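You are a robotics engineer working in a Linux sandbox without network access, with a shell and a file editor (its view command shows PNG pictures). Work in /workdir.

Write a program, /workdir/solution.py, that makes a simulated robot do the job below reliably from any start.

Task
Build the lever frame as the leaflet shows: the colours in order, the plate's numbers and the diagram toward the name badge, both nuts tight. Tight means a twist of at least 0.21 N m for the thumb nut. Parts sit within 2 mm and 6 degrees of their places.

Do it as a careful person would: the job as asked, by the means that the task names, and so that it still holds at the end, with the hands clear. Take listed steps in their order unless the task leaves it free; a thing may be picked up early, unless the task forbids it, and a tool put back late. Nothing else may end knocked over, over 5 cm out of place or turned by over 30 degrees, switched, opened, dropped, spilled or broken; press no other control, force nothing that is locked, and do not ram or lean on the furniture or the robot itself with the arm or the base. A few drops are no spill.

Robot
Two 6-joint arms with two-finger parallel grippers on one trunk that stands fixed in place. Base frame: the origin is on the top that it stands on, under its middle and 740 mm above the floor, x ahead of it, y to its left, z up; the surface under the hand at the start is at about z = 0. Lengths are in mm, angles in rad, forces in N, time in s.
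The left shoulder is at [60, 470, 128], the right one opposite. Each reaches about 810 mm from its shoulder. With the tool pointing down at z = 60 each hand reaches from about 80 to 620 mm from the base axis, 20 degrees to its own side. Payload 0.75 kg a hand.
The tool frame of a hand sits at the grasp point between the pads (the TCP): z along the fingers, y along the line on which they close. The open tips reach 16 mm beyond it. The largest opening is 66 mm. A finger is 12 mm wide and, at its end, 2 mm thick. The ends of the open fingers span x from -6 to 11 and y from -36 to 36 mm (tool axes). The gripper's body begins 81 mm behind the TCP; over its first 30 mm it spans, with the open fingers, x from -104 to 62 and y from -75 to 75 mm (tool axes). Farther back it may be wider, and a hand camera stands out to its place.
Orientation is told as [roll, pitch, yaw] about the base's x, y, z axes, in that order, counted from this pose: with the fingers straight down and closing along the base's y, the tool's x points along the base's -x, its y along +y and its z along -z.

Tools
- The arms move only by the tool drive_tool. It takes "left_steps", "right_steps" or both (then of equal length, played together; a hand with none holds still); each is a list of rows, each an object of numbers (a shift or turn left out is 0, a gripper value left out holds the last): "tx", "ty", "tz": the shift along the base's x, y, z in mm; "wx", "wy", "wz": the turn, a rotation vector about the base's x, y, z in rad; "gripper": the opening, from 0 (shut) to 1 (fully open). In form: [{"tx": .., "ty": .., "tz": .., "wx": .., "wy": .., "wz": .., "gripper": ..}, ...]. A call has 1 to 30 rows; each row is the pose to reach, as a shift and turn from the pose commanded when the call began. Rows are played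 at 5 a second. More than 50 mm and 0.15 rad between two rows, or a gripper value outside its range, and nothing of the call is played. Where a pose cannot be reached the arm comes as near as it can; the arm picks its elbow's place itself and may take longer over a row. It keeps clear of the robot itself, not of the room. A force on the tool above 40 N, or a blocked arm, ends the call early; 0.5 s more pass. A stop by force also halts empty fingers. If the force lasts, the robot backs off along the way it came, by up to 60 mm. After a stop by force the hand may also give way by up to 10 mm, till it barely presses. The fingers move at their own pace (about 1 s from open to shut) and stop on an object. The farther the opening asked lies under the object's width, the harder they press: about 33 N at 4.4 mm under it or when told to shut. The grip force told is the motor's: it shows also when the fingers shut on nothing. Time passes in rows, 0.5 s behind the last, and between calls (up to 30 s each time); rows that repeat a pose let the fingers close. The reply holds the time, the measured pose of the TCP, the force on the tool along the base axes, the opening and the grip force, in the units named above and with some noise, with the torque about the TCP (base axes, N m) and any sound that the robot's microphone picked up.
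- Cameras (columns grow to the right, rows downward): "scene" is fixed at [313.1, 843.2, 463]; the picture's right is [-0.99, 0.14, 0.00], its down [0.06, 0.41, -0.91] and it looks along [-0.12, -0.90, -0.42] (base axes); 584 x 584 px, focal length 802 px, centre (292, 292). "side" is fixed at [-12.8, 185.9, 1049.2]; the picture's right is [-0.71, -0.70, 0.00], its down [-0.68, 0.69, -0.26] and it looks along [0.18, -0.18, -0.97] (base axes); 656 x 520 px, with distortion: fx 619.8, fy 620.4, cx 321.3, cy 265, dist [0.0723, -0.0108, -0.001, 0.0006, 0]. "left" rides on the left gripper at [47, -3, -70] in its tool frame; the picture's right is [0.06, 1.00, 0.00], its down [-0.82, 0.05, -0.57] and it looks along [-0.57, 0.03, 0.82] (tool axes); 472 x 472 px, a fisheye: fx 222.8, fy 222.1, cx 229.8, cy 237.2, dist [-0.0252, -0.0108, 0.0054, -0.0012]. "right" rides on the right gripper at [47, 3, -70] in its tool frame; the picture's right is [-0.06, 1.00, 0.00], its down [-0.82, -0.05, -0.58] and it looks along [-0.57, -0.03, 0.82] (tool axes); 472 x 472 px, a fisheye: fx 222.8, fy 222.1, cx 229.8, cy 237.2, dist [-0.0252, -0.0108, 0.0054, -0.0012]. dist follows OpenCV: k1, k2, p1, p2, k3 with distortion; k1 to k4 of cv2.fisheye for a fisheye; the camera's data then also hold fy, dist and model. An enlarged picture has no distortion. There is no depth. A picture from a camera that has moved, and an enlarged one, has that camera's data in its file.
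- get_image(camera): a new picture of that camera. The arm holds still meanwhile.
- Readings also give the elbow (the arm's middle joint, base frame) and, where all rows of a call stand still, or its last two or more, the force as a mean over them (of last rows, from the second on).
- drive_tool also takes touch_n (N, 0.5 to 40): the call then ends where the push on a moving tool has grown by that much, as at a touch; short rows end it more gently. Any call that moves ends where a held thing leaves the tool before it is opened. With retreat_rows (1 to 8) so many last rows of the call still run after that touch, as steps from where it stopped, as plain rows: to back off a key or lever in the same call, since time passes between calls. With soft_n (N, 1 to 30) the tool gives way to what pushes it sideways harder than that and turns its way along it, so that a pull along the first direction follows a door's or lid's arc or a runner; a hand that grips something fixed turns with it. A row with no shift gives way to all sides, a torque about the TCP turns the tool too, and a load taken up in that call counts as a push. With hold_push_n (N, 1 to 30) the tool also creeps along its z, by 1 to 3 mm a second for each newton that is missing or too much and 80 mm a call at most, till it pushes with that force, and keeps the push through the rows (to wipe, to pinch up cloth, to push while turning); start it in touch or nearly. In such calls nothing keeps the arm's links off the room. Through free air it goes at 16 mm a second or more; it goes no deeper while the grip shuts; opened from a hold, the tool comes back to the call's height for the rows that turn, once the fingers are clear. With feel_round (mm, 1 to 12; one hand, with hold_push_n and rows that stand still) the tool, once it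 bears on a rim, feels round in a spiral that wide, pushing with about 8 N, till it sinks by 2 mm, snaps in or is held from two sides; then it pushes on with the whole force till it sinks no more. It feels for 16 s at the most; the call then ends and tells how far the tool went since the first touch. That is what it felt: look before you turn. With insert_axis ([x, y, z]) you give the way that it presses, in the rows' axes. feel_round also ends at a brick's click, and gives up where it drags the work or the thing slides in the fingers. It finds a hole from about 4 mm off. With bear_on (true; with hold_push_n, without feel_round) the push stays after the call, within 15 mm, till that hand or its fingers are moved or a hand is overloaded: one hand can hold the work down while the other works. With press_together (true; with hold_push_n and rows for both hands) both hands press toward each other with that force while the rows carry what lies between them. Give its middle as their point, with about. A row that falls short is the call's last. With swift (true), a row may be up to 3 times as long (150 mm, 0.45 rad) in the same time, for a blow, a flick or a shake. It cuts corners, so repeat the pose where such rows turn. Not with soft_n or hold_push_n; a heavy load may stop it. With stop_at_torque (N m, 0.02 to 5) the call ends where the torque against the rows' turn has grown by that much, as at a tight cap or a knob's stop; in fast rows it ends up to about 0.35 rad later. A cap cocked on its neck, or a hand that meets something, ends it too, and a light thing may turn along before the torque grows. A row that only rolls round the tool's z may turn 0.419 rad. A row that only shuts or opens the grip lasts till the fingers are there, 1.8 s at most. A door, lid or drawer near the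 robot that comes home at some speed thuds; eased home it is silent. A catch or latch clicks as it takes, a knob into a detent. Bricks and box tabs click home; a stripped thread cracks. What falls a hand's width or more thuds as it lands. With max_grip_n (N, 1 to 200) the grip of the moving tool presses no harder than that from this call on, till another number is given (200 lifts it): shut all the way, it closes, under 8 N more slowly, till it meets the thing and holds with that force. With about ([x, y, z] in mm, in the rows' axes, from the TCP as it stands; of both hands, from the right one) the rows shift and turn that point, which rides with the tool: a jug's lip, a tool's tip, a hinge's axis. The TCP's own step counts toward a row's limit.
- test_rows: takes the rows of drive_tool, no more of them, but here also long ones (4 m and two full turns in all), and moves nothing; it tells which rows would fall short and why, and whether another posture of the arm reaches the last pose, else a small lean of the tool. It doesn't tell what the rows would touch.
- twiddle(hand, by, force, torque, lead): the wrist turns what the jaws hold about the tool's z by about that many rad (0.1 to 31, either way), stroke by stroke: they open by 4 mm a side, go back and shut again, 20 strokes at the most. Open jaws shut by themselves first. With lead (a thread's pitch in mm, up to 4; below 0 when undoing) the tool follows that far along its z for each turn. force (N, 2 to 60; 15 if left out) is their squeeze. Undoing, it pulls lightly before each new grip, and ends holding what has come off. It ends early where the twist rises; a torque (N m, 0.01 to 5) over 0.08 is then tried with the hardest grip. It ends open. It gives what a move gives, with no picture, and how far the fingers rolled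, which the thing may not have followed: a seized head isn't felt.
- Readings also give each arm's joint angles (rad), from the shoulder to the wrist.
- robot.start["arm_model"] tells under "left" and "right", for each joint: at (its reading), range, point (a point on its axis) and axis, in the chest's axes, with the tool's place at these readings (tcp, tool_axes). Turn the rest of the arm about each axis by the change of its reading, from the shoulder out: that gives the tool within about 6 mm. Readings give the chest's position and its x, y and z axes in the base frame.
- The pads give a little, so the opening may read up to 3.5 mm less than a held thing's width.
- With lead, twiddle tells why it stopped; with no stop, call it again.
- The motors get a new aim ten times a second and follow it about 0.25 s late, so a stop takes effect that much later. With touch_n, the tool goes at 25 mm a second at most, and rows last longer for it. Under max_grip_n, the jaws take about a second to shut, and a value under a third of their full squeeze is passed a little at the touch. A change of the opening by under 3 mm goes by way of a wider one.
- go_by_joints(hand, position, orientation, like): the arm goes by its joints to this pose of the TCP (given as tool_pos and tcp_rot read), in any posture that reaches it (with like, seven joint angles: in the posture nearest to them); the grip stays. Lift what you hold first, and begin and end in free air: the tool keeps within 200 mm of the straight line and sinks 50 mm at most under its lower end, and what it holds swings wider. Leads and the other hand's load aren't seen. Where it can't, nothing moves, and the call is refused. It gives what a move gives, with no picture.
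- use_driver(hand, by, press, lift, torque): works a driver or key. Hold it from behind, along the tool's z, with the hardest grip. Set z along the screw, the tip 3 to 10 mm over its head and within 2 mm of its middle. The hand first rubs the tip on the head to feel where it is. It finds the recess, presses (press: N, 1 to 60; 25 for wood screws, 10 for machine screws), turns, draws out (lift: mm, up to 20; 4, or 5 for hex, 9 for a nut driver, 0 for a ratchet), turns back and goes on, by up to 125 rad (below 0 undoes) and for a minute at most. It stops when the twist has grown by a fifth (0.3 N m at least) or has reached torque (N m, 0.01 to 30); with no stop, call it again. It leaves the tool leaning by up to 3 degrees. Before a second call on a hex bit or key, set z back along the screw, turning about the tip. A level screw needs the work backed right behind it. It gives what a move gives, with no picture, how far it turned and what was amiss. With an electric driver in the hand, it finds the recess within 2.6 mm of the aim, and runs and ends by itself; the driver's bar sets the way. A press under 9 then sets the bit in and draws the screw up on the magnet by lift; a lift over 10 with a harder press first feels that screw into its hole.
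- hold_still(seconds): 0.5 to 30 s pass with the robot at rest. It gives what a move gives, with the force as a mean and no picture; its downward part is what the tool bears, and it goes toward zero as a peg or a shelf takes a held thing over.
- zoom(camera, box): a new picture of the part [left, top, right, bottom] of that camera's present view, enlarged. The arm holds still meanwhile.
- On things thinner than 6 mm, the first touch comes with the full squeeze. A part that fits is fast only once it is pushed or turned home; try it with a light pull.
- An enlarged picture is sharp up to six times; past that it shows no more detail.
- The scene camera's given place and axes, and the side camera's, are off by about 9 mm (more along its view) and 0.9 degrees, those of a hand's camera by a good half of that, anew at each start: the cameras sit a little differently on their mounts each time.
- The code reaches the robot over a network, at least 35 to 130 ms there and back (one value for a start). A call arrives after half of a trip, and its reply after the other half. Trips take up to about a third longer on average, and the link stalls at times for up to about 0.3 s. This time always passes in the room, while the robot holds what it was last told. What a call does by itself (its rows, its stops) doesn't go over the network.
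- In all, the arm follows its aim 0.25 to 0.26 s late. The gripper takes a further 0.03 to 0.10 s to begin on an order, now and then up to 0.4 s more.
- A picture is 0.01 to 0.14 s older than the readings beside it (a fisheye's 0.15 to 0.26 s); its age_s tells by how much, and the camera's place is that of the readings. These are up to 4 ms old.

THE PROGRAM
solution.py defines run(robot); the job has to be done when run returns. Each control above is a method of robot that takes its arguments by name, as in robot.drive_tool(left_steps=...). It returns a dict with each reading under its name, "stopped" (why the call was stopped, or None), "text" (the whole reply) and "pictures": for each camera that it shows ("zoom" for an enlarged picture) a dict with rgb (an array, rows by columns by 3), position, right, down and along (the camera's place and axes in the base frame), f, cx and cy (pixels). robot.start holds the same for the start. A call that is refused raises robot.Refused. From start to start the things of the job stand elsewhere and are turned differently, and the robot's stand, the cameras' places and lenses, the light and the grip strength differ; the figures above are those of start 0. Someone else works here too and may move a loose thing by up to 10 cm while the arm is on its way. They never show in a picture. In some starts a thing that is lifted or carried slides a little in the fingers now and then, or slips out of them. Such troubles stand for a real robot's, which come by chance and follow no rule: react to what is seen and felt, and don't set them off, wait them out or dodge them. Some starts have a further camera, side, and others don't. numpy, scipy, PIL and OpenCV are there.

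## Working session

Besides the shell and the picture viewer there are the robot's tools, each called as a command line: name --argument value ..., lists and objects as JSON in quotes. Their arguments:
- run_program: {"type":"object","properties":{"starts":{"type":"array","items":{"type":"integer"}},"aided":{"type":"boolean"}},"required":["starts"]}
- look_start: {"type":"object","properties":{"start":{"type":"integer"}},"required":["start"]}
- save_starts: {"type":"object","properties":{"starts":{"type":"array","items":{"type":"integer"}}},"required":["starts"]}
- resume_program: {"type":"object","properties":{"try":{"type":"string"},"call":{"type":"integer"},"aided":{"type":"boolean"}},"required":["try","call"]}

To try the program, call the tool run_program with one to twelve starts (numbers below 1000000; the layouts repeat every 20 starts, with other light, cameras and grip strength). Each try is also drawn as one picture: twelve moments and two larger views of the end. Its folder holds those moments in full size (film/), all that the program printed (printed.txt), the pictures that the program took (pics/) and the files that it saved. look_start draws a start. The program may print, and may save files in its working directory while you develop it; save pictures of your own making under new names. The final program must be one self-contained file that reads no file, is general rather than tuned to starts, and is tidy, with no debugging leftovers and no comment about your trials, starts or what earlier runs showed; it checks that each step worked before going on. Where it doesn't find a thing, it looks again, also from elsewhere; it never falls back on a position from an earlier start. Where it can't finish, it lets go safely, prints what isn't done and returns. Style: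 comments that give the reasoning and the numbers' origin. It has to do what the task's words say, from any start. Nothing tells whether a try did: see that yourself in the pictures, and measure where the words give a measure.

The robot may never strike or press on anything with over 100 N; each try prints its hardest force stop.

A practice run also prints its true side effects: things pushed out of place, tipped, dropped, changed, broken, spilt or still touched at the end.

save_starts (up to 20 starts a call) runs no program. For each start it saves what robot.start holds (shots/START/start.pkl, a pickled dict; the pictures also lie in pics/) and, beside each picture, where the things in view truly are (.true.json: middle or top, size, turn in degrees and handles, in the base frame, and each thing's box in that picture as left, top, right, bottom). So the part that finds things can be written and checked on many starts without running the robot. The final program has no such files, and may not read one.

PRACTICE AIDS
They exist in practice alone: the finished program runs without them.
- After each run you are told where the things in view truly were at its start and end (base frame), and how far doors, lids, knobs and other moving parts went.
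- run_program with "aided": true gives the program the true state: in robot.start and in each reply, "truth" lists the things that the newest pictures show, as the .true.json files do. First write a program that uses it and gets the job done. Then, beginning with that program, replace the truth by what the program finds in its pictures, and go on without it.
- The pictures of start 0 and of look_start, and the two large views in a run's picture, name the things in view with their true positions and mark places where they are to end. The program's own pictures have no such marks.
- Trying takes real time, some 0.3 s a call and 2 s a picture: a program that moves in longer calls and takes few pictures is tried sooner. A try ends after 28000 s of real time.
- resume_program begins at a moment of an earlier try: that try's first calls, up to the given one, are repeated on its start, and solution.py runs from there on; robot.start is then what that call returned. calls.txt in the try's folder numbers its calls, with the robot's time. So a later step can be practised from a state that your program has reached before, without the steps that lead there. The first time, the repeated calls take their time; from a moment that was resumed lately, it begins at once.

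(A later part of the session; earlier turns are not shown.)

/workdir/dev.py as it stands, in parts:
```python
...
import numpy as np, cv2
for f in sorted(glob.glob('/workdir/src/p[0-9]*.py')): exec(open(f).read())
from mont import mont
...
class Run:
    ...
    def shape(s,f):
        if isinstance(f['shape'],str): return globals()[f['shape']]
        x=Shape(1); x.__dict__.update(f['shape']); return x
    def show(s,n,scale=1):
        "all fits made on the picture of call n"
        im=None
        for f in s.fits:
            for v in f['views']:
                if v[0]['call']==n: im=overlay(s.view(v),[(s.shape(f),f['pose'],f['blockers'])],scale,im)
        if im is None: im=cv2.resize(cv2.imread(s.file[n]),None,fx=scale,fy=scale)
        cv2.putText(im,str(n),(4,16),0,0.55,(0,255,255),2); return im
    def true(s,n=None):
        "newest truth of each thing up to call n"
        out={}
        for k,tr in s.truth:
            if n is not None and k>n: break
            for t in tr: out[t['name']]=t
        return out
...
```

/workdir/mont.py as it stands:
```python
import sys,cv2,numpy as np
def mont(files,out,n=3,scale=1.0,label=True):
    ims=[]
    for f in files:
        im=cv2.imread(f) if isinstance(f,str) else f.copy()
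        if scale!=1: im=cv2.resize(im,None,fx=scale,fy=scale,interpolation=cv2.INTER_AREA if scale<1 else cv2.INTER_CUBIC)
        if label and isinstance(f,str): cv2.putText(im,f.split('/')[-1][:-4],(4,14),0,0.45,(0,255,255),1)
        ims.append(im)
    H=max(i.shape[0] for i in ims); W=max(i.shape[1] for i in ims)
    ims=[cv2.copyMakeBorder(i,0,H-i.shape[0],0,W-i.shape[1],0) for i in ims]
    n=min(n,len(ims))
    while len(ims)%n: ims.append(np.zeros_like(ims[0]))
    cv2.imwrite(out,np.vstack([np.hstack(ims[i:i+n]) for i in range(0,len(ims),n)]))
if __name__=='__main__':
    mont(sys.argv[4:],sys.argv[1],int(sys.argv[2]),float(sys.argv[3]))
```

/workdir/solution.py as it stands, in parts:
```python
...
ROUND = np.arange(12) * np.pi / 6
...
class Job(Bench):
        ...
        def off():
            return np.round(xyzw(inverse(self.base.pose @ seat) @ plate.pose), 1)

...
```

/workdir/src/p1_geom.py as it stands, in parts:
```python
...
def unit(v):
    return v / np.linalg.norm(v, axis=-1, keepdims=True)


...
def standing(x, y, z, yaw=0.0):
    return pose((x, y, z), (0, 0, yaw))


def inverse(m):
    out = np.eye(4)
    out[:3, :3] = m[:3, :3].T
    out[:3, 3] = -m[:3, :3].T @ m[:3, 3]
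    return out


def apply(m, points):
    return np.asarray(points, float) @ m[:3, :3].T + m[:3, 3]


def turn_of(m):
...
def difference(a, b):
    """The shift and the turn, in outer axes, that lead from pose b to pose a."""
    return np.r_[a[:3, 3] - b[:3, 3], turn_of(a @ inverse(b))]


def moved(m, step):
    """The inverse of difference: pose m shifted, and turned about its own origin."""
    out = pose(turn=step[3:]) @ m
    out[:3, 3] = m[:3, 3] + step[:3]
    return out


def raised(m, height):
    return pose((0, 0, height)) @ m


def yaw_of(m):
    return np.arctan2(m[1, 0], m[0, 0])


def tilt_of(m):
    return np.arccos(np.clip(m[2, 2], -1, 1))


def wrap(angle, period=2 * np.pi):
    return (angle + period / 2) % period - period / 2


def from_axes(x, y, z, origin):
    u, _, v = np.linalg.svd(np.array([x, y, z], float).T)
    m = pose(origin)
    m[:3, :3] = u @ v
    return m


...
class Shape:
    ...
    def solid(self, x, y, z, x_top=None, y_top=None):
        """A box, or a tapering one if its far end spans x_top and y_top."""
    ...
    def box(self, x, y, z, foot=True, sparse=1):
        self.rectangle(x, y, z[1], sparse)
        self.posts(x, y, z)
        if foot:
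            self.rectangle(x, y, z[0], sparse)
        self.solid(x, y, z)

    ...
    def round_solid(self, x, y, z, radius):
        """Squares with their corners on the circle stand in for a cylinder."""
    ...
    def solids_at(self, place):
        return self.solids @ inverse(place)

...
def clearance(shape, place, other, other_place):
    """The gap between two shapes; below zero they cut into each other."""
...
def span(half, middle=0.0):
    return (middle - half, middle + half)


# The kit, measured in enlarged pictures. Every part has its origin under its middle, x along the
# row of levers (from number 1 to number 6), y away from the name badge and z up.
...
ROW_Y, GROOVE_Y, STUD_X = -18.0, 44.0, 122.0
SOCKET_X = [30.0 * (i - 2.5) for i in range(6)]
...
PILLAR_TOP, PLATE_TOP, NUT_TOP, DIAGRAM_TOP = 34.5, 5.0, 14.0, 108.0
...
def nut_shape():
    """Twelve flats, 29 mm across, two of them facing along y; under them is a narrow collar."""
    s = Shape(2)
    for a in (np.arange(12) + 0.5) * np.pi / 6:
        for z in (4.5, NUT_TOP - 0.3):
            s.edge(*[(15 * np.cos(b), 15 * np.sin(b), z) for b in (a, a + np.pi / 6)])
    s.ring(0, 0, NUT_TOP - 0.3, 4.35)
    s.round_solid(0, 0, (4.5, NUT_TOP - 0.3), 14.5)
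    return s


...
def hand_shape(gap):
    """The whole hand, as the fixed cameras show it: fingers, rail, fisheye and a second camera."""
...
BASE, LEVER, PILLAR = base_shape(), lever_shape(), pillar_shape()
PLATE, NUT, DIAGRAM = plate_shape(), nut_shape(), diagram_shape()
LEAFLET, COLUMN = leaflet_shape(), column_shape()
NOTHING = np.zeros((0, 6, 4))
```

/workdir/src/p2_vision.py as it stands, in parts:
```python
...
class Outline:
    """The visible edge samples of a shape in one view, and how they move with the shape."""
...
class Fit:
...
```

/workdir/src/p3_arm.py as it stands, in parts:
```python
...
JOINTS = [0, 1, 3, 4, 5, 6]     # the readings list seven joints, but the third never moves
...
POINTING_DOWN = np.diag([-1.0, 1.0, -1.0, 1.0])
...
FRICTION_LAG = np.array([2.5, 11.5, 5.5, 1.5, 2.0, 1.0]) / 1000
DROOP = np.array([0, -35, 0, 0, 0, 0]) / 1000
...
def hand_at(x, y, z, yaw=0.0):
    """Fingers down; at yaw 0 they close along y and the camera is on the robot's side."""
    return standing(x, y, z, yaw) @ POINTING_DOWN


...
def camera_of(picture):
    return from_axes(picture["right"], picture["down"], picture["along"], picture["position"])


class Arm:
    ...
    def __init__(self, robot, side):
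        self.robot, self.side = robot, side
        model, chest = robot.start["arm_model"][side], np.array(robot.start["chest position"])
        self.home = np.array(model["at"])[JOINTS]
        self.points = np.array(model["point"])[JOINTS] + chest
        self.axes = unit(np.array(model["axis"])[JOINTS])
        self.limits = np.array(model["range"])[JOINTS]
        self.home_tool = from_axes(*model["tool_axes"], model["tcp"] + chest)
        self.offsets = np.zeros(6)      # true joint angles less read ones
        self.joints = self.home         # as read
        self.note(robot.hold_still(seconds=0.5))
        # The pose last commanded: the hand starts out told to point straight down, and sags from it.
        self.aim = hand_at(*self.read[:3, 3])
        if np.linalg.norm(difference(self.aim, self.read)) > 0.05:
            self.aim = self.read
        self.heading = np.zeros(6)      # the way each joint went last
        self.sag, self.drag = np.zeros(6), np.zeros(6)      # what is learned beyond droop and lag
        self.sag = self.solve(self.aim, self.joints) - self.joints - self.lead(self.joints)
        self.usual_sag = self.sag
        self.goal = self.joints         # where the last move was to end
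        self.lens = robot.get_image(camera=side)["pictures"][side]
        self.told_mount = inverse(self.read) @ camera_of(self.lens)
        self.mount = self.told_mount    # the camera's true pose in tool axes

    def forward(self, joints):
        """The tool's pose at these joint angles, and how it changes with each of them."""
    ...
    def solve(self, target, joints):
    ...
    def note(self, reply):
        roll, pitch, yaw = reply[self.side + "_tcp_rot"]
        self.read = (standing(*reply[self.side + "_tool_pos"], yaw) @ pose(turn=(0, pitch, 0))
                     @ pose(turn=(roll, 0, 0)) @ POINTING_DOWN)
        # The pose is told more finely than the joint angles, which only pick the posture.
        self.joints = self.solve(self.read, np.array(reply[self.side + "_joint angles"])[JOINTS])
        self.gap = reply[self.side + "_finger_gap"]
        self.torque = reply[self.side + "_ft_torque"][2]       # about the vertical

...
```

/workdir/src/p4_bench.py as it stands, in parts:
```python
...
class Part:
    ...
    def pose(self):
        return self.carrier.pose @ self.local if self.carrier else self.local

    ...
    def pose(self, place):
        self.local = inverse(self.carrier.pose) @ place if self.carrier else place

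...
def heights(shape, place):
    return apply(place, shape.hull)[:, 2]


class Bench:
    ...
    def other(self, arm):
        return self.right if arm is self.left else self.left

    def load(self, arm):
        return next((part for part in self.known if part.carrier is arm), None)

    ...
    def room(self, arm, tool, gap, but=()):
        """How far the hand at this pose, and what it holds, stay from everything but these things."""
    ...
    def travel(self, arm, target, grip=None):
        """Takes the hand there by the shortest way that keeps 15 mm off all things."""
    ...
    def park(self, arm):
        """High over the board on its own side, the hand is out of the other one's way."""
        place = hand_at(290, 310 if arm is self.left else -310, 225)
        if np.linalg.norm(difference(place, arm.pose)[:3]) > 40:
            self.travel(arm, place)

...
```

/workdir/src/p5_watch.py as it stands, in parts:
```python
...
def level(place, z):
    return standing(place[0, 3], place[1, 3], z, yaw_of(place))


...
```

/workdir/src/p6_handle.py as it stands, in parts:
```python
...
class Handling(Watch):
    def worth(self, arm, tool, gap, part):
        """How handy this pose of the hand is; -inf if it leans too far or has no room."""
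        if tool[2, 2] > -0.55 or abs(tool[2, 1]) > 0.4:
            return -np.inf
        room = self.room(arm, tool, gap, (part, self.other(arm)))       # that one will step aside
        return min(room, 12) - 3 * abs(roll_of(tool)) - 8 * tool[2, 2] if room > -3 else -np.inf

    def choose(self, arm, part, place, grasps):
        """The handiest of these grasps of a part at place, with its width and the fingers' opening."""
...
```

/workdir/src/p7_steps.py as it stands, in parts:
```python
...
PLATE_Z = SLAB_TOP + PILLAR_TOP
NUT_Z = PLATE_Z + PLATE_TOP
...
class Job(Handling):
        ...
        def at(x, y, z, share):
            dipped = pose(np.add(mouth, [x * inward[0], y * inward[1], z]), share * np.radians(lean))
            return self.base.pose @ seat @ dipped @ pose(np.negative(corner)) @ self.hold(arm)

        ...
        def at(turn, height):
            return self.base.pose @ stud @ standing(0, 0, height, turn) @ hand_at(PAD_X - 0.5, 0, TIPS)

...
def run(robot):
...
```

```bash
cd /workdir && cat > mock.py <<'E'
"""Logic test without the simulator: ideal vision, a crude world. python3 mock.py START SEED [slip] [move] [-v]"""
import sys,pickle,json,glob,time,collections
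import numpy as np, cv2
for f in sorted(glob.glob('/workdir/src/p[0-9]*.py')): exec(compile(open(f).read(),f,'exec'))
np.set_printoptions(precision=1,suppress=True,linewidth=170)
VERB='-v' in sys.argv; args=[a for a in sys.argv[1:] if a[0]!='-']
START,SEED=int(args[0]),int(args[1]); SLIP=float(args[2]) if len(args)>2 else 0; MOVE=float(args[3]) if len(args)>3 else 0
ONLY=args[4] if len(args)>4 else ''
rng=np.random.default_rng(SEED)
def xyzw(m): return np.r_[m[:3,3],np.degrees(turn_of(m))]
def say(*a):
    if VERB or a[0] in('TROUBLE',): print(f'[{R.n} {R.t:.0f}]',*a)
def report(job,part=None): return ''
class Thing:
    def __init__(s,name,shape,p): s.name,s.shape,s.pose,s.holder,s.local=name,shape,p,None,None
SH={'base':BASE,'signal':LEVER,'pillar':PILLAR,'plate':PLATE,'nut':NUT,'diagram':DIAGRAM}
W=[]
for c in ['scene','side','left','right']:
    try: th=json.load(open(f'shots/{START}/pics/000_{c}.true.json'))['things']
    except FileNotFoundError: continue
    for t in th:
        sh=next((v for k,v in SH.items() if k in t['name']),None)
        if sh and not any(np.linalg.norm(w.pose[:2,3]-t['centre'][:2])<3 for w in W):
            W.append(Thing(t['name'],sh,standing(*t['centre'][:2],{BASE:0,PLATE:18}.get(sh,6),np.radians(t['yaw']))))
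assert len(W)==13,len(W)
B=next(w for w in W if w.shape is BASE)
class Refused(Exception): pass
class Robot:
    Refused=Refused
    def __init__(s):
        s.start=pickle.load(open(f'shots/{START}/start.pkl','rb')); s.t=0; s.n=0; s.k={}; s.calls=collections.Counter(); s.bumps={}
        for side in('left','right'):
            k=object.__new__(Arm); k.side=side; m,ch=s.start['arm_model'][side],np.array(s.start['chest position'])
            k.home=np.array(m['at'])[JOINTS]; k.points=np.array(m['point'])[JOINTS]+ch; k.axes=unit(np.array(m['axis'])[JOINTS]); k.limits=np.array(m['range'])[JOINTS]
            k.home_tool=from_axes(*m['tool_axes'],m['tcp']+ch); k.q=k.home.copy(); k.gap=66.; k.cmd=hand_at(*k.home_tool[:3,3]); k.qc=k.solve(k.cmd,k.q); k.bias=k.qc-k.q-DROOP*s.reach(k); k.tq=0.02
            k.pic=s.start['pictures'][side]; k.mount=inverse(k.home_tool)@camera_of(k.pic); k.nut=None; k.squeeze=200; s.k[side]=k
    def reach(s,k): return np.linalg.norm((apply(k.forward(k.q)[0],(0,0,-110))-k.points[1])[:2])/400
    def reply(s,name,dt):
        s.n+=1; s.t+=dt+0.15; s.calls[name]+=1; out=dict(stopped=None,text='',time=s.t)
        for side,k in s.k.items():
            m=k.forward(k.q)[0]; r=(m@POINTING_DOWN)[:3,:3]
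            out[side+'_tool_pos']=m[:3,3]; out[side+'_tcp_rot']=[np.arctan2(r[2,1],r[2,2]),-np.arcsin(r[2,0]),np.arctan2(r[1,0],r[0,0])]
            out[side+'_joint angles']=np.insert(k.q,2,0); out[side+'_finger_gap']=k.gap; out[side+'_ft_torque']=[0,0,k.tq]
        return out
    def hold_still(s,seconds): return s.reply('hold',seconds)
    def test_rows(s,**k): return s.reply('test',0)
    def get_image(s,camera,name=None):
        k=s.k[camera]; c=k.forward(k.q)[0]@k.mount; out=s.reply('pic',0)
        out['pictures']={name or camera:dict(k.pic,position=c[:3,3],right=c[:3,0],down=c[:3,1],along=c[:3,2])}; return out
    def zoom(s,camera,box):
        assert 0<=box[0]<box[2]<=472 and 0<=box[1]<box[3]<=472,box
        return s.get_image(camera,'zoom')
    def land(s,w,fall):
        w.holder=None; loc=inverse(B.pose)@w.pose
        if not fall:
            seats={LEVER:[standing(x,ROW_Y,18) for x in SOCKET_X],PILLAR:[standing(x,ROW_Y,18) for x in(-122,122)],NUT:[standing(x,ROW_Y,65) for x in(-122,122)],PLATE:[standing(0,ROW_Y,PLATE_Z)],DIAGRAM:[standing(0,44,18)]}[w.shape]
            for seat in seats:
                if np.linalg.norm(loc[:3,3]-seat[:3,3])<6:
                    w.pose=B.pose@seat
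                    if w.shape in ROUND_SHAPES: w.pose=level(w.pose@standing(0,0,0,yaw_of(loc)),seat[2,3])
                    elif abs(wrap(yaw_of(loc)))>0.2: print('!! WRONG WAY ROUND',w.name)
                    return
            h=heights(w.shape,w.pose).min()
            if h>4: print('!! let go in the air',w.name,h)
            if tilt_of(w.pose)<0.15: w.pose=level(w.pose,0)
            else: w.pose=raised(w.pose,-h)
            if VERB: print('   put down',w.name,xyzw(w.pose))
            return
        rests=[np.eye(4)]+TOPPLED.get(w.shape,[])*3
        for _ in range(200):
            p=standing(*(w.pose[:2,3]+rng.normal(size=2)*(30+_)),0,rng.uniform(-np.pi,np.pi) if w.shape not in(PLATE,DIAGRAM) else yaw_of(w.pose)+rng.normal()*.2)@rests[rng.integers(len(rests))]
            if all(clearance(w.shape,p,o.shape,o.pose)>1 for o in W if o is not w) and clearance(w.shape,p,LEAFLET,np.eye(4))>1: break
        w.pose=p; print(f'[{s.n}] ** dropped',w.name,xyzw(p))
    def fingers(s,k,g):
        tool=k.forward(k.q)[0]; held=next((w for w in W if w.holder is k),None)
        if g>k.gap+1 or g>60:
            k.gap=g; k.nut=None
            if held: s.land(held,False)
        elif g<k.gap-1 and not held and not k.nut:
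            pts=np.array([(x,y,z) for x in(-1,3.7,8.5) for z in(4,8,11,13,15.5) for y in np.arange(-k.gap/2,k.gap/2,.25)])
            for w in W:
                so=w.shape.solids_at(w.pose); ins=(so[...,:3]@apply(tool,pts).T+so[...,3:]<0).all(1).any(0)
                if ins.any():
                    lo,hi=pts[ins,1].min(),pts[ins,1].max()
                    if hi-lo<g: continue
                    k.gap=hi-lo-.5; loc=inverse(B.pose)@w.pose
                    if w.shape is NUT and abs(abs(loc[0,3])-122)<1 and abs(loc[1,3]-ROW_Y)<1: k.nut=w; return
                    w.holder=k; w.local=inverse(tool)@w.pose; w.local[1,3]-=(lo+hi)/2; w.pose=tool@w.local; return
            k.gap=g
    def drive_tool(s,left_steps=None,right_steps=None,max_grip_n=None):
        k=s.k['left' if left_steps else 'right']; rows=left_steps or right_steps; assert 1<=len(rows)<=30; c0=k.cmd; dt=0.5
        if max_grip_n: k.squeeze=max_grip_n
        for r in rows:
            c=moved(c0,np.array([r[a] for a in('tx','ty','tz','wx','wy','wz')])); d=difference(c,k.cmd)
            assert np.linalg.norm(d[:3])<=50 and np.linalg.norm(d[3:])<=0.15,d
            k.cmd=c; dt+=0.2; before=k.forward(k.q)[0]
            try: k.qc=k.solve(c,k.qc)
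            except Trouble: print('!! unreachable row',c[:3,3])
            if (k.qc<k.limits[:,0]).any() or (k.qc>k.limits[:,1]).any(): s.bumps.setdefault((k.side,'joint limit'),(s.n,k.qc.round(2))); 
            rc=s.reach(k); aim=k.qc-k.bias-DROOP*rc; lag=FRICTION_LAG*[1,rc,1,1,1,1]
            k.q=np.clip(k.q,aim-lag,aim+lag); tool=k.forward(k.q)[0]
            if 'gripper' in r: assert 0<=r['gripper']<=1; s.fingers(k,r['gripper']*66); dt+=0.6
            k.tq=0.02 if not k.nut else k.tq
            if k.nut:
                turn=-difference(tool,before)[5]; z=k.nut.pose[2,3]-turn*1.25/6.283; k.nut.pose[2,3]=max(z,NUT_Z)
                if z<NUT_Z: k.tq=min(k.tq+turn*1.43,0.2 if k.squeeze<20 else .42)
            for w in W:
                if w.holder is k:
                    w.pose=tool@w.local
                    if ONLY in w.name and heights(w.shape,w.pose).min()>30 and np.linalg.norm(d[:3])>15 and rng.random()<SLIP: s.land(w,True); k.gap=0.3
            held=next((w for w in W if w.holder is k),None); o=s.k['right' if k.side=='left' else 'left']
            for nm,sh,p in [('hand',hand_shape(round(k.gap)),tool)]+([(held.name,held.shape,held.pose)] if held else []):
                for n2,s2,p2 in [(w.name,w.shape,w.pose) for w in W if w is not held and w is not k.nut]+[('leaflet',LEAFLET,np.eye(4)),('other hand',hand_shape(66),o.forward(o.q)[0])]:
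                    if np.linalg.norm(p2[:3,3]-p[:3,3])>330 and n2!='leaflet': continue
                    fitting=nm!='hand' and(n2==B.name or 'plate' in nm and('signal' in n2 or 'pillar' in n2))
                    g=clearance(sh,p,s2,p2)
                    if g<-2.5 and not fitting: s.bumps.setdefault((k.side,nm,n2),(s.n,round(g,1)))
                if heights(sh,p).min()<-3: s.bumps.setdefault((k.side,nm,'table'),(s.n,round(heights(sh,p).min(),1)))
            if MOVE and not held and np.linalg.norm(d[:3])>20 and rng.random()<MOVE:
                free=[w for w in W if not w.holder and ONLY in w.name and w is not B and np.linalg.norm((w.pose-B.pose)[:2,3])>140]
                if free:
                    w=min(free,key=lambda w:np.linalg.norm((w.pose-tool)[:2,3]))
                    for _ in range(50):
                        p=moved(w.pose,np.r_[rng.uniform(-70,70,2),0,0,0,rng.normal()*.2])
                        if all(clearance(w.shape,p,o.shape,o.pose)>5 for o in W if o is not w) and clearance(w.shape,p,LEAFLET,np.eye(4))>5 and clearance(w.shape,p,hand_shape(66),tool)>5: w.pose=p; print(f'[{s.n}] ** moved',w.name,xyzw(p)); break
        return s.reply('drive',dt)
R=Robot()
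def fit(views,shape,guess,spread,blockers=NOTHING,pivot=(0,0,0),starts=4):
    if shape not in SH.values(): return Fit(np.eye(4),.9,100,np.eye(6)*1e3)
    for w in W:
        if w.shape is shape:
            p=w.pose; d=difference(inverse(guess)@p,np.eye(4))
            if shape in ROUND_SHAPES:
                per=np.pi/6 if shape is NUT else 1e-3; p=p@standing(0,0,0,-(d[5]-wrap(d[5],per))); d=difference(inverse(guess)@p,np.eye(4)); d[5]=0
            d[:3]=apply(inverse(guess)@p,pivot)-pivot
            if (np.abs(d)<3.5*np.array(spread)+[.5,.5,.5,.01,.01,.01]).all():
                n=sum(Outline(v,shape,p,blockers).weights.sum() for v in views)
                if n>=8: return Fit(p,.9,.9*n,np.diag([100]*3+[1e7]*3))
    return Fit(guess,.3,10,np.eye(6))
def search(view,shape,rests,middle,half,yaws,blockers=NOTHING,most=8,possible=None):
    out=[]
    for w in W:
        if w.shape is shape and np.abs(w.pose[:2,3]-middle).max()<half and not w.holder and(possible is None or possible(w.pose)):
            ok=any(np.linalg.norm(difference(standing(*w.pose[:2,3],0,y)@standing(0,0,r[2,3])@from_axes(*r[:3,:3].T,(0,0,0)),w.pose)*[0,0,.025,1,1,1])<.35 for y in yaws for r in rests) or shape in ROUND_SHAPES and any(abs(tilt_of(r)-tilt_of(w.pose))<.2 and abs(r[2,3]-w.pose[2,3])<12 for r in rests)
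            if ok and Outline(view,shape,w.pose,blockers).weights.sum()>.15*len(shape.points): out.append(w.pose)
    return out[:most]
def paint_of(view,place,blockers): return min(W,key=lambda w:np.linalg.norm((w.pose-place)[:3,3])).name.split()[0]
import builtins
def print(*a,**k):
    if VERB or not str(a[0]).startswith(('Fitted','Setback')): builtins.print(*a,**k)
t=time.time(); run(R)
print('start',START,'seed',SEED,'sim',round(R.t),'cpu',round(time.time()-t),dict(R.calls),'\n bumps',R.bumps)
bad=[w.name for w in W if w is not B and (np.abs((inverse(B.pose)@w.pose)[:2,3])>[130,50]).any() or w.holder]
print(' ends',[k.forward(k.q)[0][:3,3] for k in R.k.values()],'OFF:',bad)
E
time python3 mock.py 0 0 2>&1 | tail -30
```

```text
[219 304] TROUBLE the base is not where it was 
[229 321] TROUBLE the base is not where it was 
[238 336] TROUBLE the base is not where it was 
[247 351] TROUBLE the base is not where it was 
[256 366] TROUBLE the base is not where it was 
[265 381] TROUBLE the base is not where it was 
[267 386] TROUBLE the right hand finds no free way 
[267 386] TROUBLE the right hand finds no free way 
[267 386] TROUBLE the right hand finds no free way 
[267 386] TROUBLE the right hand finds no free way 
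[267 386] TROUBLE the right hand finds no free way 
[267 386] TROUBLE the right hand finds no free way 
Not done: the plate, the left nut, the right nut, the diagram
start 0 seed 0 sim 390 cpu 95 {'hold': 12, 'pic': 102, 'drive': 150, 'test': 4} 
 bumps {('right', 'hand', 'black signal lever'): (162, np.float64(-3.5)), ('right', 'hand', 'other hand'): (226, np.float64(-14.3)), ('left', 'hand', 'other hand'): (265, np.float64(-25.9))}
 ends [array([289.9, 309.9, 225. ]), array([ 290., -310.,  225.])] OFF: ['slotted plate', 'track diagram', 'thumb nut', 'thumb nut']
real	1m35.606s
user	1m35.202s
sys	0m0.260s
```

```bash
cd /workdir && time python3 mock.py 0 0 -v > /tmp/m.txt 2>&1; sed -n '/Fitted: the white/,$p' /tmp/m.txt | cut -c1-170 | head -70
```

```text
Fitted: the white lever
[156 210] check pillar 0.9 [0. 0. 0. 0. 0. 0.]
[158 213] gap 17.0 [-0. -0. -0.  0. -0. -0.]
[162 218] sight pillar 0.9 [-0. -0. -0. -0. -0. -0.] 17.0
   put down spacer pillar [165.  15.   0.   0.   0. -90.]
[169 235] check pillar 0.9 [ 0.  0.  0.  0.  0. -0.]
[171 238] gap 15.0 [ 0.  0.  0. -0.  0. -0.]
[176 245] sight pillar 0.9 [-0. -0. -0.  0.  0. -0.] 15.0
[177 245]    base 0.9 [0. 0. 0. 0. 0. 0.]
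[178 247] over [-0.   0.1 75.   0.   0.  30. ]
[180 250] sight pillar 0.9 [ 0.  0. -0.  0. -0.  0.] 15.0
[180 250] ON [-0.  0. 64.  0.  0. 30.] -8.0
[182 252] sight pillar 0.9 [-0. -0.  0. -0.  0. -0.] 15.0
[182 252] LEDGE 0 [-0.   0.  50.5  0.   0.  30. ] 50.5
[187 258]    base 0.9 [0. 0. 0. 0. 0. 0.]
[187 258] CONFIRM pillar 0.9 [0. 0. 0. 0. 0. 0.] 0.0
Fitted: the left pillar
[190 265] check pillar 0.9 [0. 0. 0. 0. 0. 0.]
[192 269] gap 17.0 [-0. -0. -0.  0. -0. -0.]
[197 277] sight pillar 0.9 [-0. -0. -0. -0. -0.  0.] 17.0
[198 277]    base 0.9 [0. 0. 0. 0. 0. 0.]
[199 279] over [  0.1   0.2  75.    0.1   0.  -90. ]
[201 281] sight pillar 0.9 [ 0. -0. -0.  0.  0.  0.] 17.0
[201 281] ON [  0.    0.1  64.    0.    0.  -90. ] -8.0
[203 284] sight pillar 0.9 [ 0.  0. -0.  0.  0.  0.] 17.0
[203 284] LEDGE 0 [  0.    0.1  50.5   0.    0.  -90. ] 50.5
[208 290]    base 0.9 [0. 0. 0. 0. 0. 0.]
[208 290] CONFIRM pillar 0.9 [0. 0. 0. 0. 0. 0.] 0.0
Fitted: the right pillar
[210 294] check plate 0.9 [0. 0. 0. 0. 0. 0.]
[212 297] gap 49.0 [-0.1  0.   0.  -0.  -0.   0. ]
[218 304] sight plate 0.9 [ 0.  0. -0.  0.  0.  0.] 49.0
[219 304]    base 0.3 [0. 0. 0. 0. 0. 0.]
Setback: the base is not where it was
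[219 304] TROUBLE the base is not where it was 
[226 316] BASE 0.9 [268.  33.   0.   0.   0. -85.]
[228 321] sight plate 0.9 [-0. -0. -0.  0. -0.  0.] 49.0
[229 321]    base 0.3 [0. 0. 0. 0. 0. 0.]
Setback: the base is not where it was
[229 321] TROUBLE the base is not where it was 
[235 331] BASE 0.9 [268.  33.   0.   0.   0. -85.]
[237 336] sight plate 0.9 [-0.  0. -0. -0.  0. -0.] 49.0
[238 336]    base 0.3 [0. 0. 0. 0. 0. 0.]
Setback: the base is not where it was
[238 336] TROUBLE the base is not where it was 
[244 346] BASE 0.9 [268.  33.   0.   0.   0. -85.]
[246 351] sight plate 0.9 [ 0.  0. -0.  0. -0.  0.] 49.0
[247 351]    base 0.3 [0. 0. 0. 0. 0. 0.]
Setback: the base is not where it was
[247 351] TROUBLE the base is not where it was 
[253 362] BASE 0.9 [268.  33.   0.   0.   0. -85.]
[255 366] sight plate 0.9 [-0.  0.  0.  0.  0. -0.] 49.0
[256 366]    base 0.3 [0. 0. 0. 0. 0. 0.]
Setback: the base is not where it was
[256 366] TROUBLE the base is not where it was 
[262 377] BASE 0.9 [268.  33.   0.   0.   0. -85.]
[264 381] sight plate 0.9 [ 0. -0. -0. -0. -0.  0.] 49.0
[265 381]    base 0.3 [0. 0. 0. 0. 0. 0.]
Setback: the base is not where it was
[265 381] TROUBLE the base is not where it was 
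Setback: the right hand finds no free way
[267 386] TROUBLE the right hand finds no free way 
Setback: the right hand finds no free way
[267 386] TROUBLE the right hand finds no free way 
Setback: the right hand finds no free way
[267 386] TROUBLE the right hand finds no free way 
Setback: the right hand finds no free way
[267 386] TROUBLE the right hand finds no free way 
Setback: the right hand finds no free way
[267 386] TROUBLE the right hand finds no free way 
real	1m36.915s
user	1m36.506s
sys	0m0.242s
```

```bash
cd /workdir && ls src_old2; grep -n "def set_plate" -A32 src_old2/p*.py | cut -d- -f3- | cut -c1-150; grep -n "def sight" -A32 src_old2/p*.py | cut -d- -f3- | cut -c1-150; grep -n "def locate_base" -A14 src_old2/p*.py | cut -d- -f3- | cut -c1-150; grep -n -A14 "STEP 8" runs/024_start14/printed.txt | cut -c1-150
```

```text
dev_a.py
dev_b.py
dev_c.py
dev_close.py
dev_lever.py
dev_settle.py
dev_small.py
dev_survey.py
hooks.py
p1_geom.py
p2_vision.py
p3_arm.py
p4_job.py
p5_steps.py
src_old2/p5_steps.py:90:    def set_plate(self, plate):
        arm, seat = self.right, standing(0, ROW_Y, 0)
        mark, top = (STUD_X, ROW_Y, STUD_TOP), SLAB_TOP + LEVER_TOP

        def at(z, y=0):
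            return self.base.pose @ seat @ pose((0, y, z)) @ self.hold(arm)

        def off():
            return np.round(xyzw(inverse(self.base.pose @ seat) @ plate.pose), 1)

        self.fetch(arm, plate)
        self.travel(arm, at(top + 22, 2))
        self.sight(arm, mark)
        arm.move(at(top + 9, 2), pace=10)
        self.sight(arm, mark)
        arm.settle(at(top + 6, 2), 0.6, plate.local[:3, 3], turn=0.006)
        say('over', off())
        arm.move(at(top - 12, 2), touching=True, pace=2)
        self.sight(arm, mark)
        say('PLATE', off())
        arm.move(at(top - 35, 1), at(STUD_TOP + 8), touching=True, pace=4)
        self.sight(arm, mark)
        say('PLATE', off())
        arm.settle(at(STUD_TOP + 4), 0.5, plate.local[:3, 3], turn=0.005)
        say('over', off())
        arm.move(at(STUD_TOP - 8), touching=True, pace=1.5)
        self.sight(arm, mark)
        say('PLATE', off())
        arm.move(at(PLATE_Z - 1), touching=True, pace=2)
        self.sight(arm, mark)
        say('PLATE', off())
        self.let_go(arm, 12, 95)
        self.confirm(arm, plate, raised(seat, PLATE_Z), 3)
src_old2/p4_job.py:290:    def sight(self, arm, mark=None):
        """Tells how the held part sits in the fingers, and where the base is if mark is a point of it."""
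        part = self.load(arm)
        points = surroundings(part.shape.hull[part.shape.hull[:, 2] < 40], part.pose)
        if mark is not None:
            points = np.vstack([points, corners(self.base.pose @ pose(mark), *[span(8)] * 3)])
        close = arm.look(points)
        # The part can slide on the pads and swing about the line between them, but hardly otherwise.
        across = np.abs(part.local[1, :3]) > 0.7
        spread = np.r_[np.where(across, 0.4, 1.0), np.where(across, 0.03, 0.007)]
        if len(GRASPS[part.shape][2]) > 1:
            spread[5] = yaw_spread(part.shape, 1)
        pads = apply(inverse(part.local), (PAD_X, 0, TIPS - 3))
        seen = fit([close], part.shape, part.pose, spread, self.blockers(part), pads)
        say('sight', part.name, round(seen.support, 2), np.round(xyzw(inverse(part.pose) @ seen.pose), 1), arm.gap)
        if seen.support < 0.5:
            raise Trouble(f"the {part.name} is no longer seen in the fingers")
        part.pose = seen.pose
        if mark is not None:
            self.locate_base([close, arm.look()], part.pose[:3, 3])

    def let_go(self, arm, wider, rise):
        part = self.load(arm)
        part.goes_with(None)
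        arm.grip(arm.gap + wider)
        if rise:
            arm.move(raised(arm.pose, rise), pace=12)

    def confirm(self, arm, part, seat, within):
        """Looks whether a part that was let go sits at seat on the base. Returns how much higher it is."""
        close = arm.look(surroundings(part.shape.hull, self.base.pose @ seat))
        self.locate_base([close, arm.look()], part.pose[:3, 3])
        size = np.abs(part.shape.hull[:, :2]).max(0)
src_old2/p4_job.py:281:    def locate_base(self, views, near):
        """Notes where the base is; the fit is to be best near this point."""
        base = fit(views, BASE, level(self.base.pose, 0), [1.5, 1.5, 1, 0.003, 0.003, 0.006],
                   self.blockers(self.base), pivot=apply(inverse(self.base.pose), near) * [1, 1, 0])
        say('   base', round(base.support, 2), np.round(xyzw(inverse(self.base.pose) @ base.pose), 1))
        if base.support < 0.4:
            raise Trouble("the base is not where it was")
        self.base.pose = base.pose

    def sight(self, arm, mark=None):
        """Tells how the held part sits in the fingers, and where the base is if mark is a point of it."""
        part = self.load(arm)
        points = surroundings(part.shape.hull[part.shape.hull[:, 2] < 40], part.pose)
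        if mark is not None:
            points = np.vstack([points, corners(self.base.pose @ pose(mark), *[span(8)] * 3)])
94:[229 338s] STEP 8 set_plate
95-[231 342s] check plate 0.82 [-0.7 -0.4 0.2 -0. -0.1 0. ]
96-[239 351s] gap 49.3 [ 0.5 -0.5 -0.5 -0.5 0. -0.1]
97-[243 358s] sight plate 0.82 [ 0.5 -0.6 0. -0.1 -0.2 0.4] 49.3
98-[244 358s]  base 0.91 [-0.4 0.2 -0.3 -0.1 -0. -0. ]
99-[246 360s] sight plate 0.84 [ 0.1 -0.1 0. 0. 0. 0.1] 49.3
100-[247 360s]  base 0.81 [ 0.4 -0. 0.4 0. -0. 0.1]
101-[251 364s] over [ -0.2 2.1 144.2 0.3 -0. -0.1]
102-[253 366s] sight plate 0.81 [-0. 0.1 -0.1 -0.1 -0.2 -0. ] 49.3
103-[254 366s]  base 0.81 [-0.1 -0. -0.5 -0. 0. -0.1]
104-[254 366s] PLATE [ 1. 3.3 123.6 -0.4 -0.6 -0.1]
105-[256 370s] sight plate 0.84 [ 0. -0. 0.1 -0.1 -0. 0. ] 49.3
106-[257 370s]  base 0.93 [ 0.3 -0.1 0.3 0. -0. 0.1]
107-[257 370s] PLATE [ 2.2 0.6 75.5 -0.6 -0.4 -0.1]
108-[260 374s] over [-0. -0.4 74.8 0.1 -0.1 0.2]
```

```bash
cd /workdir && python3 - <<'E'
from dev import *
for nm in ('024_start14','024_start2','024_start18'):
    r=Run(nm)
    pl=[f['n'] for f in r.fits if f['shape']=='PLATE']
    for f in r.fits:
        if f['shape']=='BASE' and f['n']-1 in pl: print(nm,f['n'],round(f['support'],2),round(f['count'],1), np.sqrt(np.diag(np.linalg.inv(f['information']+np.diag(np.array(f['spread'])**-2.)))).round(3))
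r=Run('024_start14')
mont([r.show(n) for n in (243,244,246,247,256,257)],3,'v/a.png') if False else None
import inspect; print(inspect.getsource(mont))
E
```

```text
024_start14 244 0.91 75.1 [0.31 0.24 0.6  0.   0.   0.  ]
024_start14 247 0.81 67.4 [0.34 0.24 0.59 0.   0.   0.  ]
024_start14 254 0.81 99.9 [0.26 0.24 0.52 0.   0.   0.  ]
024_start14 257 0.93 108.6 [0.16 0.19 0.32 0.   0.   0.  ]
024_start14 263 0.91 119.3 [0.1  0.18 0.27 0.   0.   0.  ]
024_start14 266 0.87 126.8 [0.1  0.14 0.16 0.   0.   0.  ]
024_start2 248 0.99 27.6 [1.5  0.34 0.98 0.   0.   0.  ]
024_start2 251 0.85 71.1 [0.48 0.29 0.78 0.   0.   0.  ]
024_start2 256 0.92 84.0 [0.22 0.22 0.45 0.   0.   0.  ]
024_start2 259 0.93 114.6 [0.17 0.2  0.35 0.   0.   0.  ]
024_start2 270 0.95 142.4 [0.1  0.11 0.17 0.   0.   0.  ]
024_start2 273 0.92 130.2 [0.1  0.11 0.16 0.   0.   0.  ]
024_start18 243 0.95 82.3 [0.46 0.28 0.76 0.   0.   0.  ]
024_start18 246 0.95 82.7 [0.35 0.25 0.66 0.   0.   0.  ]
024_start18 254 0.98 88.7 [0.22 0.21 0.46 0.   0.   0.  ]
024_start18 257 0.96 122.3 [0.16 0.19 0.34 0.   0.   0.  ]
024_start18 268 0.91 142.3 [0.1  0.12 0.18 0.   0.   0.  ]
024_start18 271 0.97 136.4 [0.09 0.1  0.15 0.   0.   0.  ]
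def mont(files,out,n=3,scale=1.0,label=True):
    ims=[]
    for f in files:
        im=cv2.imread(f) if isinstance(f,str) else f.copy()
        if scale!=1: im=cv2.resize(im,None,fx=scale,fy=scale,interpolation=cv2.INTER_AREA if scale<1 else cv2.INTER_CUBIC)
        if label and isinstance(f,str): cv2.putText(im,f.split('/')[-1][:-4],(4,14),0,0.45,(0,255,255),1)
        ims.append(im)
    H=max(i.shape[0] for i in ims); W=max(i.shape[1] for i in ims)
    ims=[cv2.copyMakeBorder(i,0,H-i.shape[0],0,W-i.shape[1],0) for i in ims]
    n=min(n,len(ims))
    while len(ims)%n: ims.append(np.zeros_like(ims[0]))
    cv2.imwrite(out,np.vstack([np.hstack(ims[i:i+n]) for i in range(0,len(ims),n)]))
```

```bash
cd /workdir && cat > ed.py <<'E'
def sub(f,a,b,n=1):
    f='/workdir/src/'+f; import glob; f=glob.glob(f+'*')[0] if not f.endswith('.py') else f
    s=open(f).read(); assert s.count(a)>=1,(f,a); assert n==0 or s.count(a)==n,(f,a,s.count(a)); open(f,'w').write(s.replace(a,b))
E
python3 - <<'E'
from ed import sub
sub('p7','self.travel(arm, at(top + 22))','self.travel(arm, at(top + 22, 0, -30))          # right over the base, it would hide it')
sub('p6','''    def worth(self, arm, tool, gap, part):
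        """How handy this pose of the hand is; -inf if it leans too far or has no room."""''','''    def worth(self, arm, tool, gap, part, least):
        """How handy this pose of the hand is; -inf if it leans too far or has less room than least."""''')
sub('p6','if room > -3 else','if room > least else')
sub('p6','def choose(self, arm, part, place, grasps):','def choose(self, arm, part, place, grasps, least=-3):')
sub('p6','self.worth(arm, tool, opening, part)','self.worth(arm, tool, opening, part, least)')
sub('p6','arm.gap + 16, None), place)','arm.gap + 16, None, 7), place)')
sub('p6','if worth > 4 and arm.reaches','if worth > 0 and arm.reaches')
sub('p6','self.choose(taker, part, place, wanted)','self.choose(taker, part, place, wanted, 4)')
sub('p6','''np.linalg.norm(off[3:]) < 0.2:
                    return
''','''np.linalg.norm(off[3:]) < 0.2:
                    return self.park(self.other(arm))
''')
E
python3 - <<'E'
s=open('/workdir/mock.py').read()
s=s.replace("k.gap=hi-lo-.5; loc","k.gap=hi-lo-.5; VERB and print('   grasp',w.name,xyzw(inverse(w.pose)@tool@POINTING_DOWN),lo,hi); loc")
open('/workdir/mock.py','w').write(s)
E
time python3 mock.py 0 0 -v > /tmp/m.txt 2>&1; sed -n '/Fitted: the white/,$p' /tmp/m.txt | grep -v "sight\|  base\|   s \|   t " | cut -c1-170 | head -90
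```

```text
Fitted: the white lever
[156 210] check pillar 0.9 [0. 0. 0. 0. 0. 0.]
   grasp spacer pillar [ 0.   3.7 37.5  0.  -0.  90. ] -8.75 8.75
[158 213] gap 17.0 [-0. -0. -0.  0. -0. -0.]
   put down spacer pillar [ 150.  -50.    0.    0.    0. -120.]
[169 232] check pillar 0.9 [ 0.  0.  0.  0.  0. -0.]
   grasp spacer pillar [ 0.   3.7 37.5 -0.   0.  90. ] -8.75 8.75
[171 235] gap 17.0 [ 0. -0.  0.  0.  0. -0.]
[178 245] over [  0.1  -0.2  75.   -0.   -0.1 -90. ]
[180 247] ON [  0.1  -0.1  64.   -0.   -0.  -90. ] -8.0
[182 250] LEDGE 0 [  0.1  -0.1  50.5  -0.   -0.  -90. ] 50.5
[187 256] CONFIRM pillar 0.9 [0. 0. 0. 0. 0. 0.] 0.0
Fitted: the left pillar
[190 263] check pillar 0.9 [0. 0. 0. 0. 0. 0.]
   grasp spacer pillar [ 0.   3.7 37.5  0.  -0.  90. ] -8.75 8.75
[192 267] gap 17.0 [-0. -0. -0.  0. -0. -0.]
[199 277] over [  0.1   0.2  75.    0.1   0.  -90. ]
[201 279] ON [  0.    0.1  64.    0.    0.  -90. ] -8.0
[203 282] LEDGE 0 [  0.    0.1  50.5   0.    0.  -90. ] 50.5
[208 288] CONFIRM pillar 0.9 [0. 0. 0. 0. 0. 0.] 0.0
Fitted: the right pillar
[210 291] check plate 0.9 [0. 0. 0. 0. 0. 0.]
   grasp slotted plate [ 54.9  -0.   14.    0.    0.  180. ] -24.75 24.75
[212 295] gap 49.0 [-0.1  0.   0.  -0.  -0.   0. ]
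[223 305] over [  0.    0.1 142.    0.   -0.    0. ]
[225 307] ON [  0.    0.1 131.    0.   -0.    0. ] -8.0
[230 313] over [ 0.  0. 75.  0. -0.  0.]
[232 316] ON [ 0.  0. 64.  0. -0.  0.] -8.0
[234 318] LEDGE 0 [ 0.   0.  50.5  0.  -0.   0. ] 50.5
[238 323] CONFIRM plate 0.9 [0. 0. 0. 0. 0. 0.] 0.0
Fitted: the plate
[241 328] check nut 0.9 [0. 0. 0. 0. 0. 0.]
   grasp thumb nut [ -0.1  -3.8  21.5  -0.    0.  -90. ] -14.25 14.5
[243 332] gap 28.25 [-0.1 -0.1  0.   0.  -0.  -0. ]
   put down thumb nut [150. -50.   0.   0.   0.  60.]
[254 351] check nut 0.9 [ 0. -0.  0.  0.  0.  0.]
   grasp thumb nut [  0.   -3.7  21.5  -0.   -0.  -90. ] -14.25 14.25
[256 355] gap 28.0 [-0.  0.  0. -0. -0.  0.]
[263 364] over [ 0.1 -0.1 75.  -0.   0.  90. ]
[265 367] ON [ 0. -0. 64. -0.  0. 90.] -8.0
[268 368] CONFIRM nut 0.9 [0. 0. 0. 0. 0. 0.] 0.0
   grasp lever frame base [-119.3  -16.3   81.     0.     0.    30. ] -3.75 3.25
Setback: the nut is not between the fingers
[270 374] TROUBLE the nut is not between the fingers 
Traceback (most recent call last):
  File "/workdir/mock.py", line 151, in <module>
    t=time.time(); run(R)
                   ~~~^^^
  File "/workdir/src/p7_steps.py", line 233, in run
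    while stocked and steps and job.manage(*steps[0][1:]):
                                ~~~~~~~~~~^^^^^^^^^^^^^^^
  File "/workdir/src/p7_steps.py", line 206, in manage
    self.recover(arguments[0])
    ~~~~~~~~~~~~^^^^^^^^^^^^^^
  File "/workdir/src/p6_handle.py", line 171, in recover
    arm.grip(arm.gap + 10)
    ~~~~~~~~^^^^^^^^^^^^^^
  File "/workdir/src/p3_arm.py", line 231, in grip
    self.play([self.aim], opening)
    ~~~~~~~~~^^^^^^^^^^^^^^^^^^^^^
  File "/workdir/src/p3_arm.py", line 153, in play
    reply = self.robot.drive_tool(**{self.side + "_steps": rows}, **options)
  File "/workdir/mock.py", line 102, in drive_tool
    if 'gripper' in r: assert 0<=r['gripper']<=1; s.fingers(k,r['gripper']*66); dt+=0.6
                                                  ~~~~~~~~~^^^^^^^^^^^^^^^^^^^
  File "/workdir/mock.py", line 78, in fingers
    if held: s.land(held,False)
             ~~~~~~^^^^^^^^^^^^
  File "/workdir/mock.py", line 56, in land
    seats={LEVER:[standing(x,ROW_Y,18) for x in SOCKET_X],PILLAR:[standing(x,ROW_Y,18) for x in(-122,122)],NUT:[standing(x,ROW_Y,65) for x in(-122,122)],PLATE:[standing(0
          ~~~~~~~~~~~~~~~~~~~~~~~~~~~~~~~~~~~~~~~~~~~~~~~~~~~~~~~~~~~~~~~~~~~~~~~~~~~~~~~~~~~~~~~~~~~~~~~~~~~~~~~~~~~~~~~~~~~~~~~~~~~~~~~~~~~~~~~~~~~~~~~~~~~~~~~~~~~~~~~~
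KeyError: <__main__.Shape object at 0x7fd359c22270>
real	0m33.795s
user	0m33.722s
sys	0m0.248s
```

```bash
cd /workdir && python3 - <<'E'
from ed import sub
sub('p1','''    s.round_solid(0, 0, (4.5, NUT_TOP - 0.3), 14.5)
''','''    s.round_solid(0, 0, (4.5, NUT_TOP - 0.3), 14.5)
    s.solid(span(5), span(5), (0, 4.5))
''')
s=open('/workdir/mock.py').read()
s=s.replace("            for w in W:\n                so=","            for w in W:\n                if w is B: continue\n                so=")
open('/workdir/mock.py','w').write(s)
E
(python3 mock.py 5 0 > /tmp/m2.txt 2>&1 &) ; time python3 mock.py 0 0 -v > /tmp/m.txt 2>&1; sed -n '/Fitted: the plate/,$p' /tmp/m.txt | grep -v "sight\|  base\|   s \|   t \|grasp" | cut -c1-170 | head -90; sleep 5; cat /tmp/m2.txt
```

```text
Fitted: the plate
[241 328] check nut 0.9 [0. 0. 0. 0. 0. 0.]
[243 332] gap 28.25 [-0.1 -0.1  0.   0.  -0.  -0. ]
   put down thumb nut [150. -50.   0.   0.   0.  60.]
[254 351] check nut 0.9 [ 0. -0.  0.  0.  0.  0.]
[256 355] gap 28.0 [-0.  0.  0. -0. -0.  0.]
[263 365] over [ 0.1 -0.1 75.  -0.   0.  90. ]
[265 368] ON [ 0. -0. 64. -0.  0. 90.] -8.0
[268 370] CONFIRM nut 0.9 [0. 0. 0. 0. 0. 0.] 0.0
[292 436] CONFIRM nut 0.9 [ 0.   0.  -2.1  0.   0.   0. ] -2.1
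[292 436] nut z 62.9
[316 502] CONFIRM nut 0.9 [ 0.   0.  -2.1  0.   0.   0. ] -2.1
[316 502] nut z 60.9
[340 568] CONFIRM nut 0.9 [ 0.   0.  -2.1  0.   0.   0. ] -2.1
[340 568] nut z 58.8
[357 613] CONFIRM nut 0.9 [ 0.   0.  -1.3  0.   0.   0. ] -1.3
[357 613] nut z 57.5
[368 625] CONFIRM nut 0.9 [0. 0. 0. 0. 0. 0.] 0.0
Fitted: the left nut
[373 633] check nut 0.9 [0. 0. 0. 0. 0. 0.]
[375 636] gap 28.25 [-0. -0. -0.  0. -0. -0.]
[382 646] over [ 0.1  0.2 75.   0.  -0.1 90. ]
[384 648] ON [ 0.1  0.2 64.   0.  -0.1 90. ] -8.0
[387 650] CONFIRM nut 0.9 [ 0.  0.  0.  0.  0. -0.] 0.0
[411 717] CONFIRM nut 0.9 [ 0.   0.  -2.1  0.   0.  -0. ] -2.1
[411 717] nut z 62.9
[435 783] CONFIRM nut 0.9 [ 0.   0.  -2.1  0.   0.  -0. ] -2.1
[435 783] nut z 60.9
[459 849] CONFIRM nut 0.9 [ 0.   0.  -2.1  0.   0.  -0. ] -2.1
[459 849] nut z 58.8
[476 894] CONFIRM nut 0.9 [ 0.   0.  -1.3  0.   0.  -0. ] -1.3
[476 894] nut z 57.5
[487 906] CONFIRM nut 0.9 [ 0.  0.  0.  0.  0. -0.] 0.0
Fitted: the right nut
[489 910] check diagram 0.9 [0. 0. 0. 0. 0. 0.]
[491 914] gap 4.0 [ 0. -0.  0. -0.  0. -0.]
[504 932] SEAT diagram [ 0.9  0.9 -0.5 -0.   0.  -0. ]
[508 935] CONFIRM diagram 0.9 [0. 0. 0. 0. 0. 0.] 0.0
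Fitted: the diagram
The lever frame is built.
start 0 seed 0 sim 942 cpu 39 {'hold': 2, 'pic': 139, 'drive': 362, 'test': 7} 
 bumps {}
 ends [array([290., 310., 225.]), array([ 290., -310.,  225.])] OFF: []
[255 356] TROUBLE the nut is 29 mm wide, but the fingers closed to 25 mm 
[268 381] TROUBLE the nut is 29 mm wide, but the fingers closed to 25 mm 
[281 406] TROUBLE the nut is 29 mm wide, but the fingers closed to 25 mm 
[293 429] TROUBLE the nut is 29 mm wide, but the fingers closed to 25 mm 
[305 452] TROUBLE the nut is 29 mm wide, but the fingers closed to 25 mm 
[317 475] TROUBLE the nut is 29 mm wide, but the fingers closed to 25 mm 
Not done: the left nut, the right nut, the diagram
start 5 seed 0 sim 485 cpu 33 {'hold': 12, 'pic': 114, 'drive': 190, 'test': 4} 
 bumps {}
 ends [array([290.1, 310.2, 225. ]), array([ 290., -310.,  225.])] OFF: ['track diagram', 'thumb nut', 'thumb nut']
real	0m39.588s
user	0m38.859s
sys	0m0.395s
```

```bash
cd /workdir && python3 mock.py 5 0 -v > /tmp/m.txt 2>&1; sed -n '/Fitted: the plate/,$p' /tmp/m.txt | grep -v "sight\|  base\|   s \|   t " | cut -c1-170 | head -24
```

```text
Fitted: the plate
[240 327] check nut 0.9 [0. 0. 0. 0. 0. 0.]
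   grasp thumb nut [ -0.1  -3.8  18.5  -0.    0.  -90. ] -14.25 14.5
[242 330] gap 28.25 [-0.1 -0.1  0.   0.  -0.  -0. ]
   put down thumb nut [165.  15.   0.   0.   0.  30.]
[253 353] check nut 0.9 [ 0.  0.  0.  0.  0. -0.]
   grasp thumb nut [ 2.   3.2 18.5 -0.  -0.  60. ] -12.75 13.0
[255 356] gap 25.25 [-0.  -0.2  0.   0.  -0.   0. ]
Setback: the nut is 29 mm wide, but the fingers closed to 25 mm
[255 356] TROUBLE the nut is 29 mm wide, but the fingers closed to 25 mm 
   put down thumb nut [165.1  15.    0.    0.    0.   30. ]
[264 373]    spot nut 0 0.9 92 -> 0.9 92 [165.  15.   0.   0.   0.  30.]
[264 373] FOUND nut [165.1  15.    0.    0.    0.   30. ]
[266 378] check nut 0.9 [0. 0. 0. 0. 0. 0.]
   grasp thumb nut [ 1.8  3.2 18.5  0.   0.  60. ] -12.75 12.75
[268 381] gap 25.0 [ 0.  0. -0. -0.  0. -0.]
Setback: the nut is 29 mm wide, but the fingers closed to 25 mm
[268 381] TROUBLE the nut is 29 mm wide, but the fingers closed to 25 mm 
   put down thumb nut [165.1  15.    0.    0.    0.   30. ]
[277 397]    spot nut 0 0.9 92 -> 0.9 92 [165.  15.   0.   0.   0.  30.]
[277 397] FOUND nut [165.1  15.    0.    0.    0.   30. ]
[279 402] check nut 0.9 [0. 0. 0. 0. 0. 0.]
   grasp thumb nut [ 1.8  3.2 18.5  0.   0.  60. ] -12.75 12.75
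[281 406] gap 25.0 [ 0.  0. -0. -0.  0. -0.]
```

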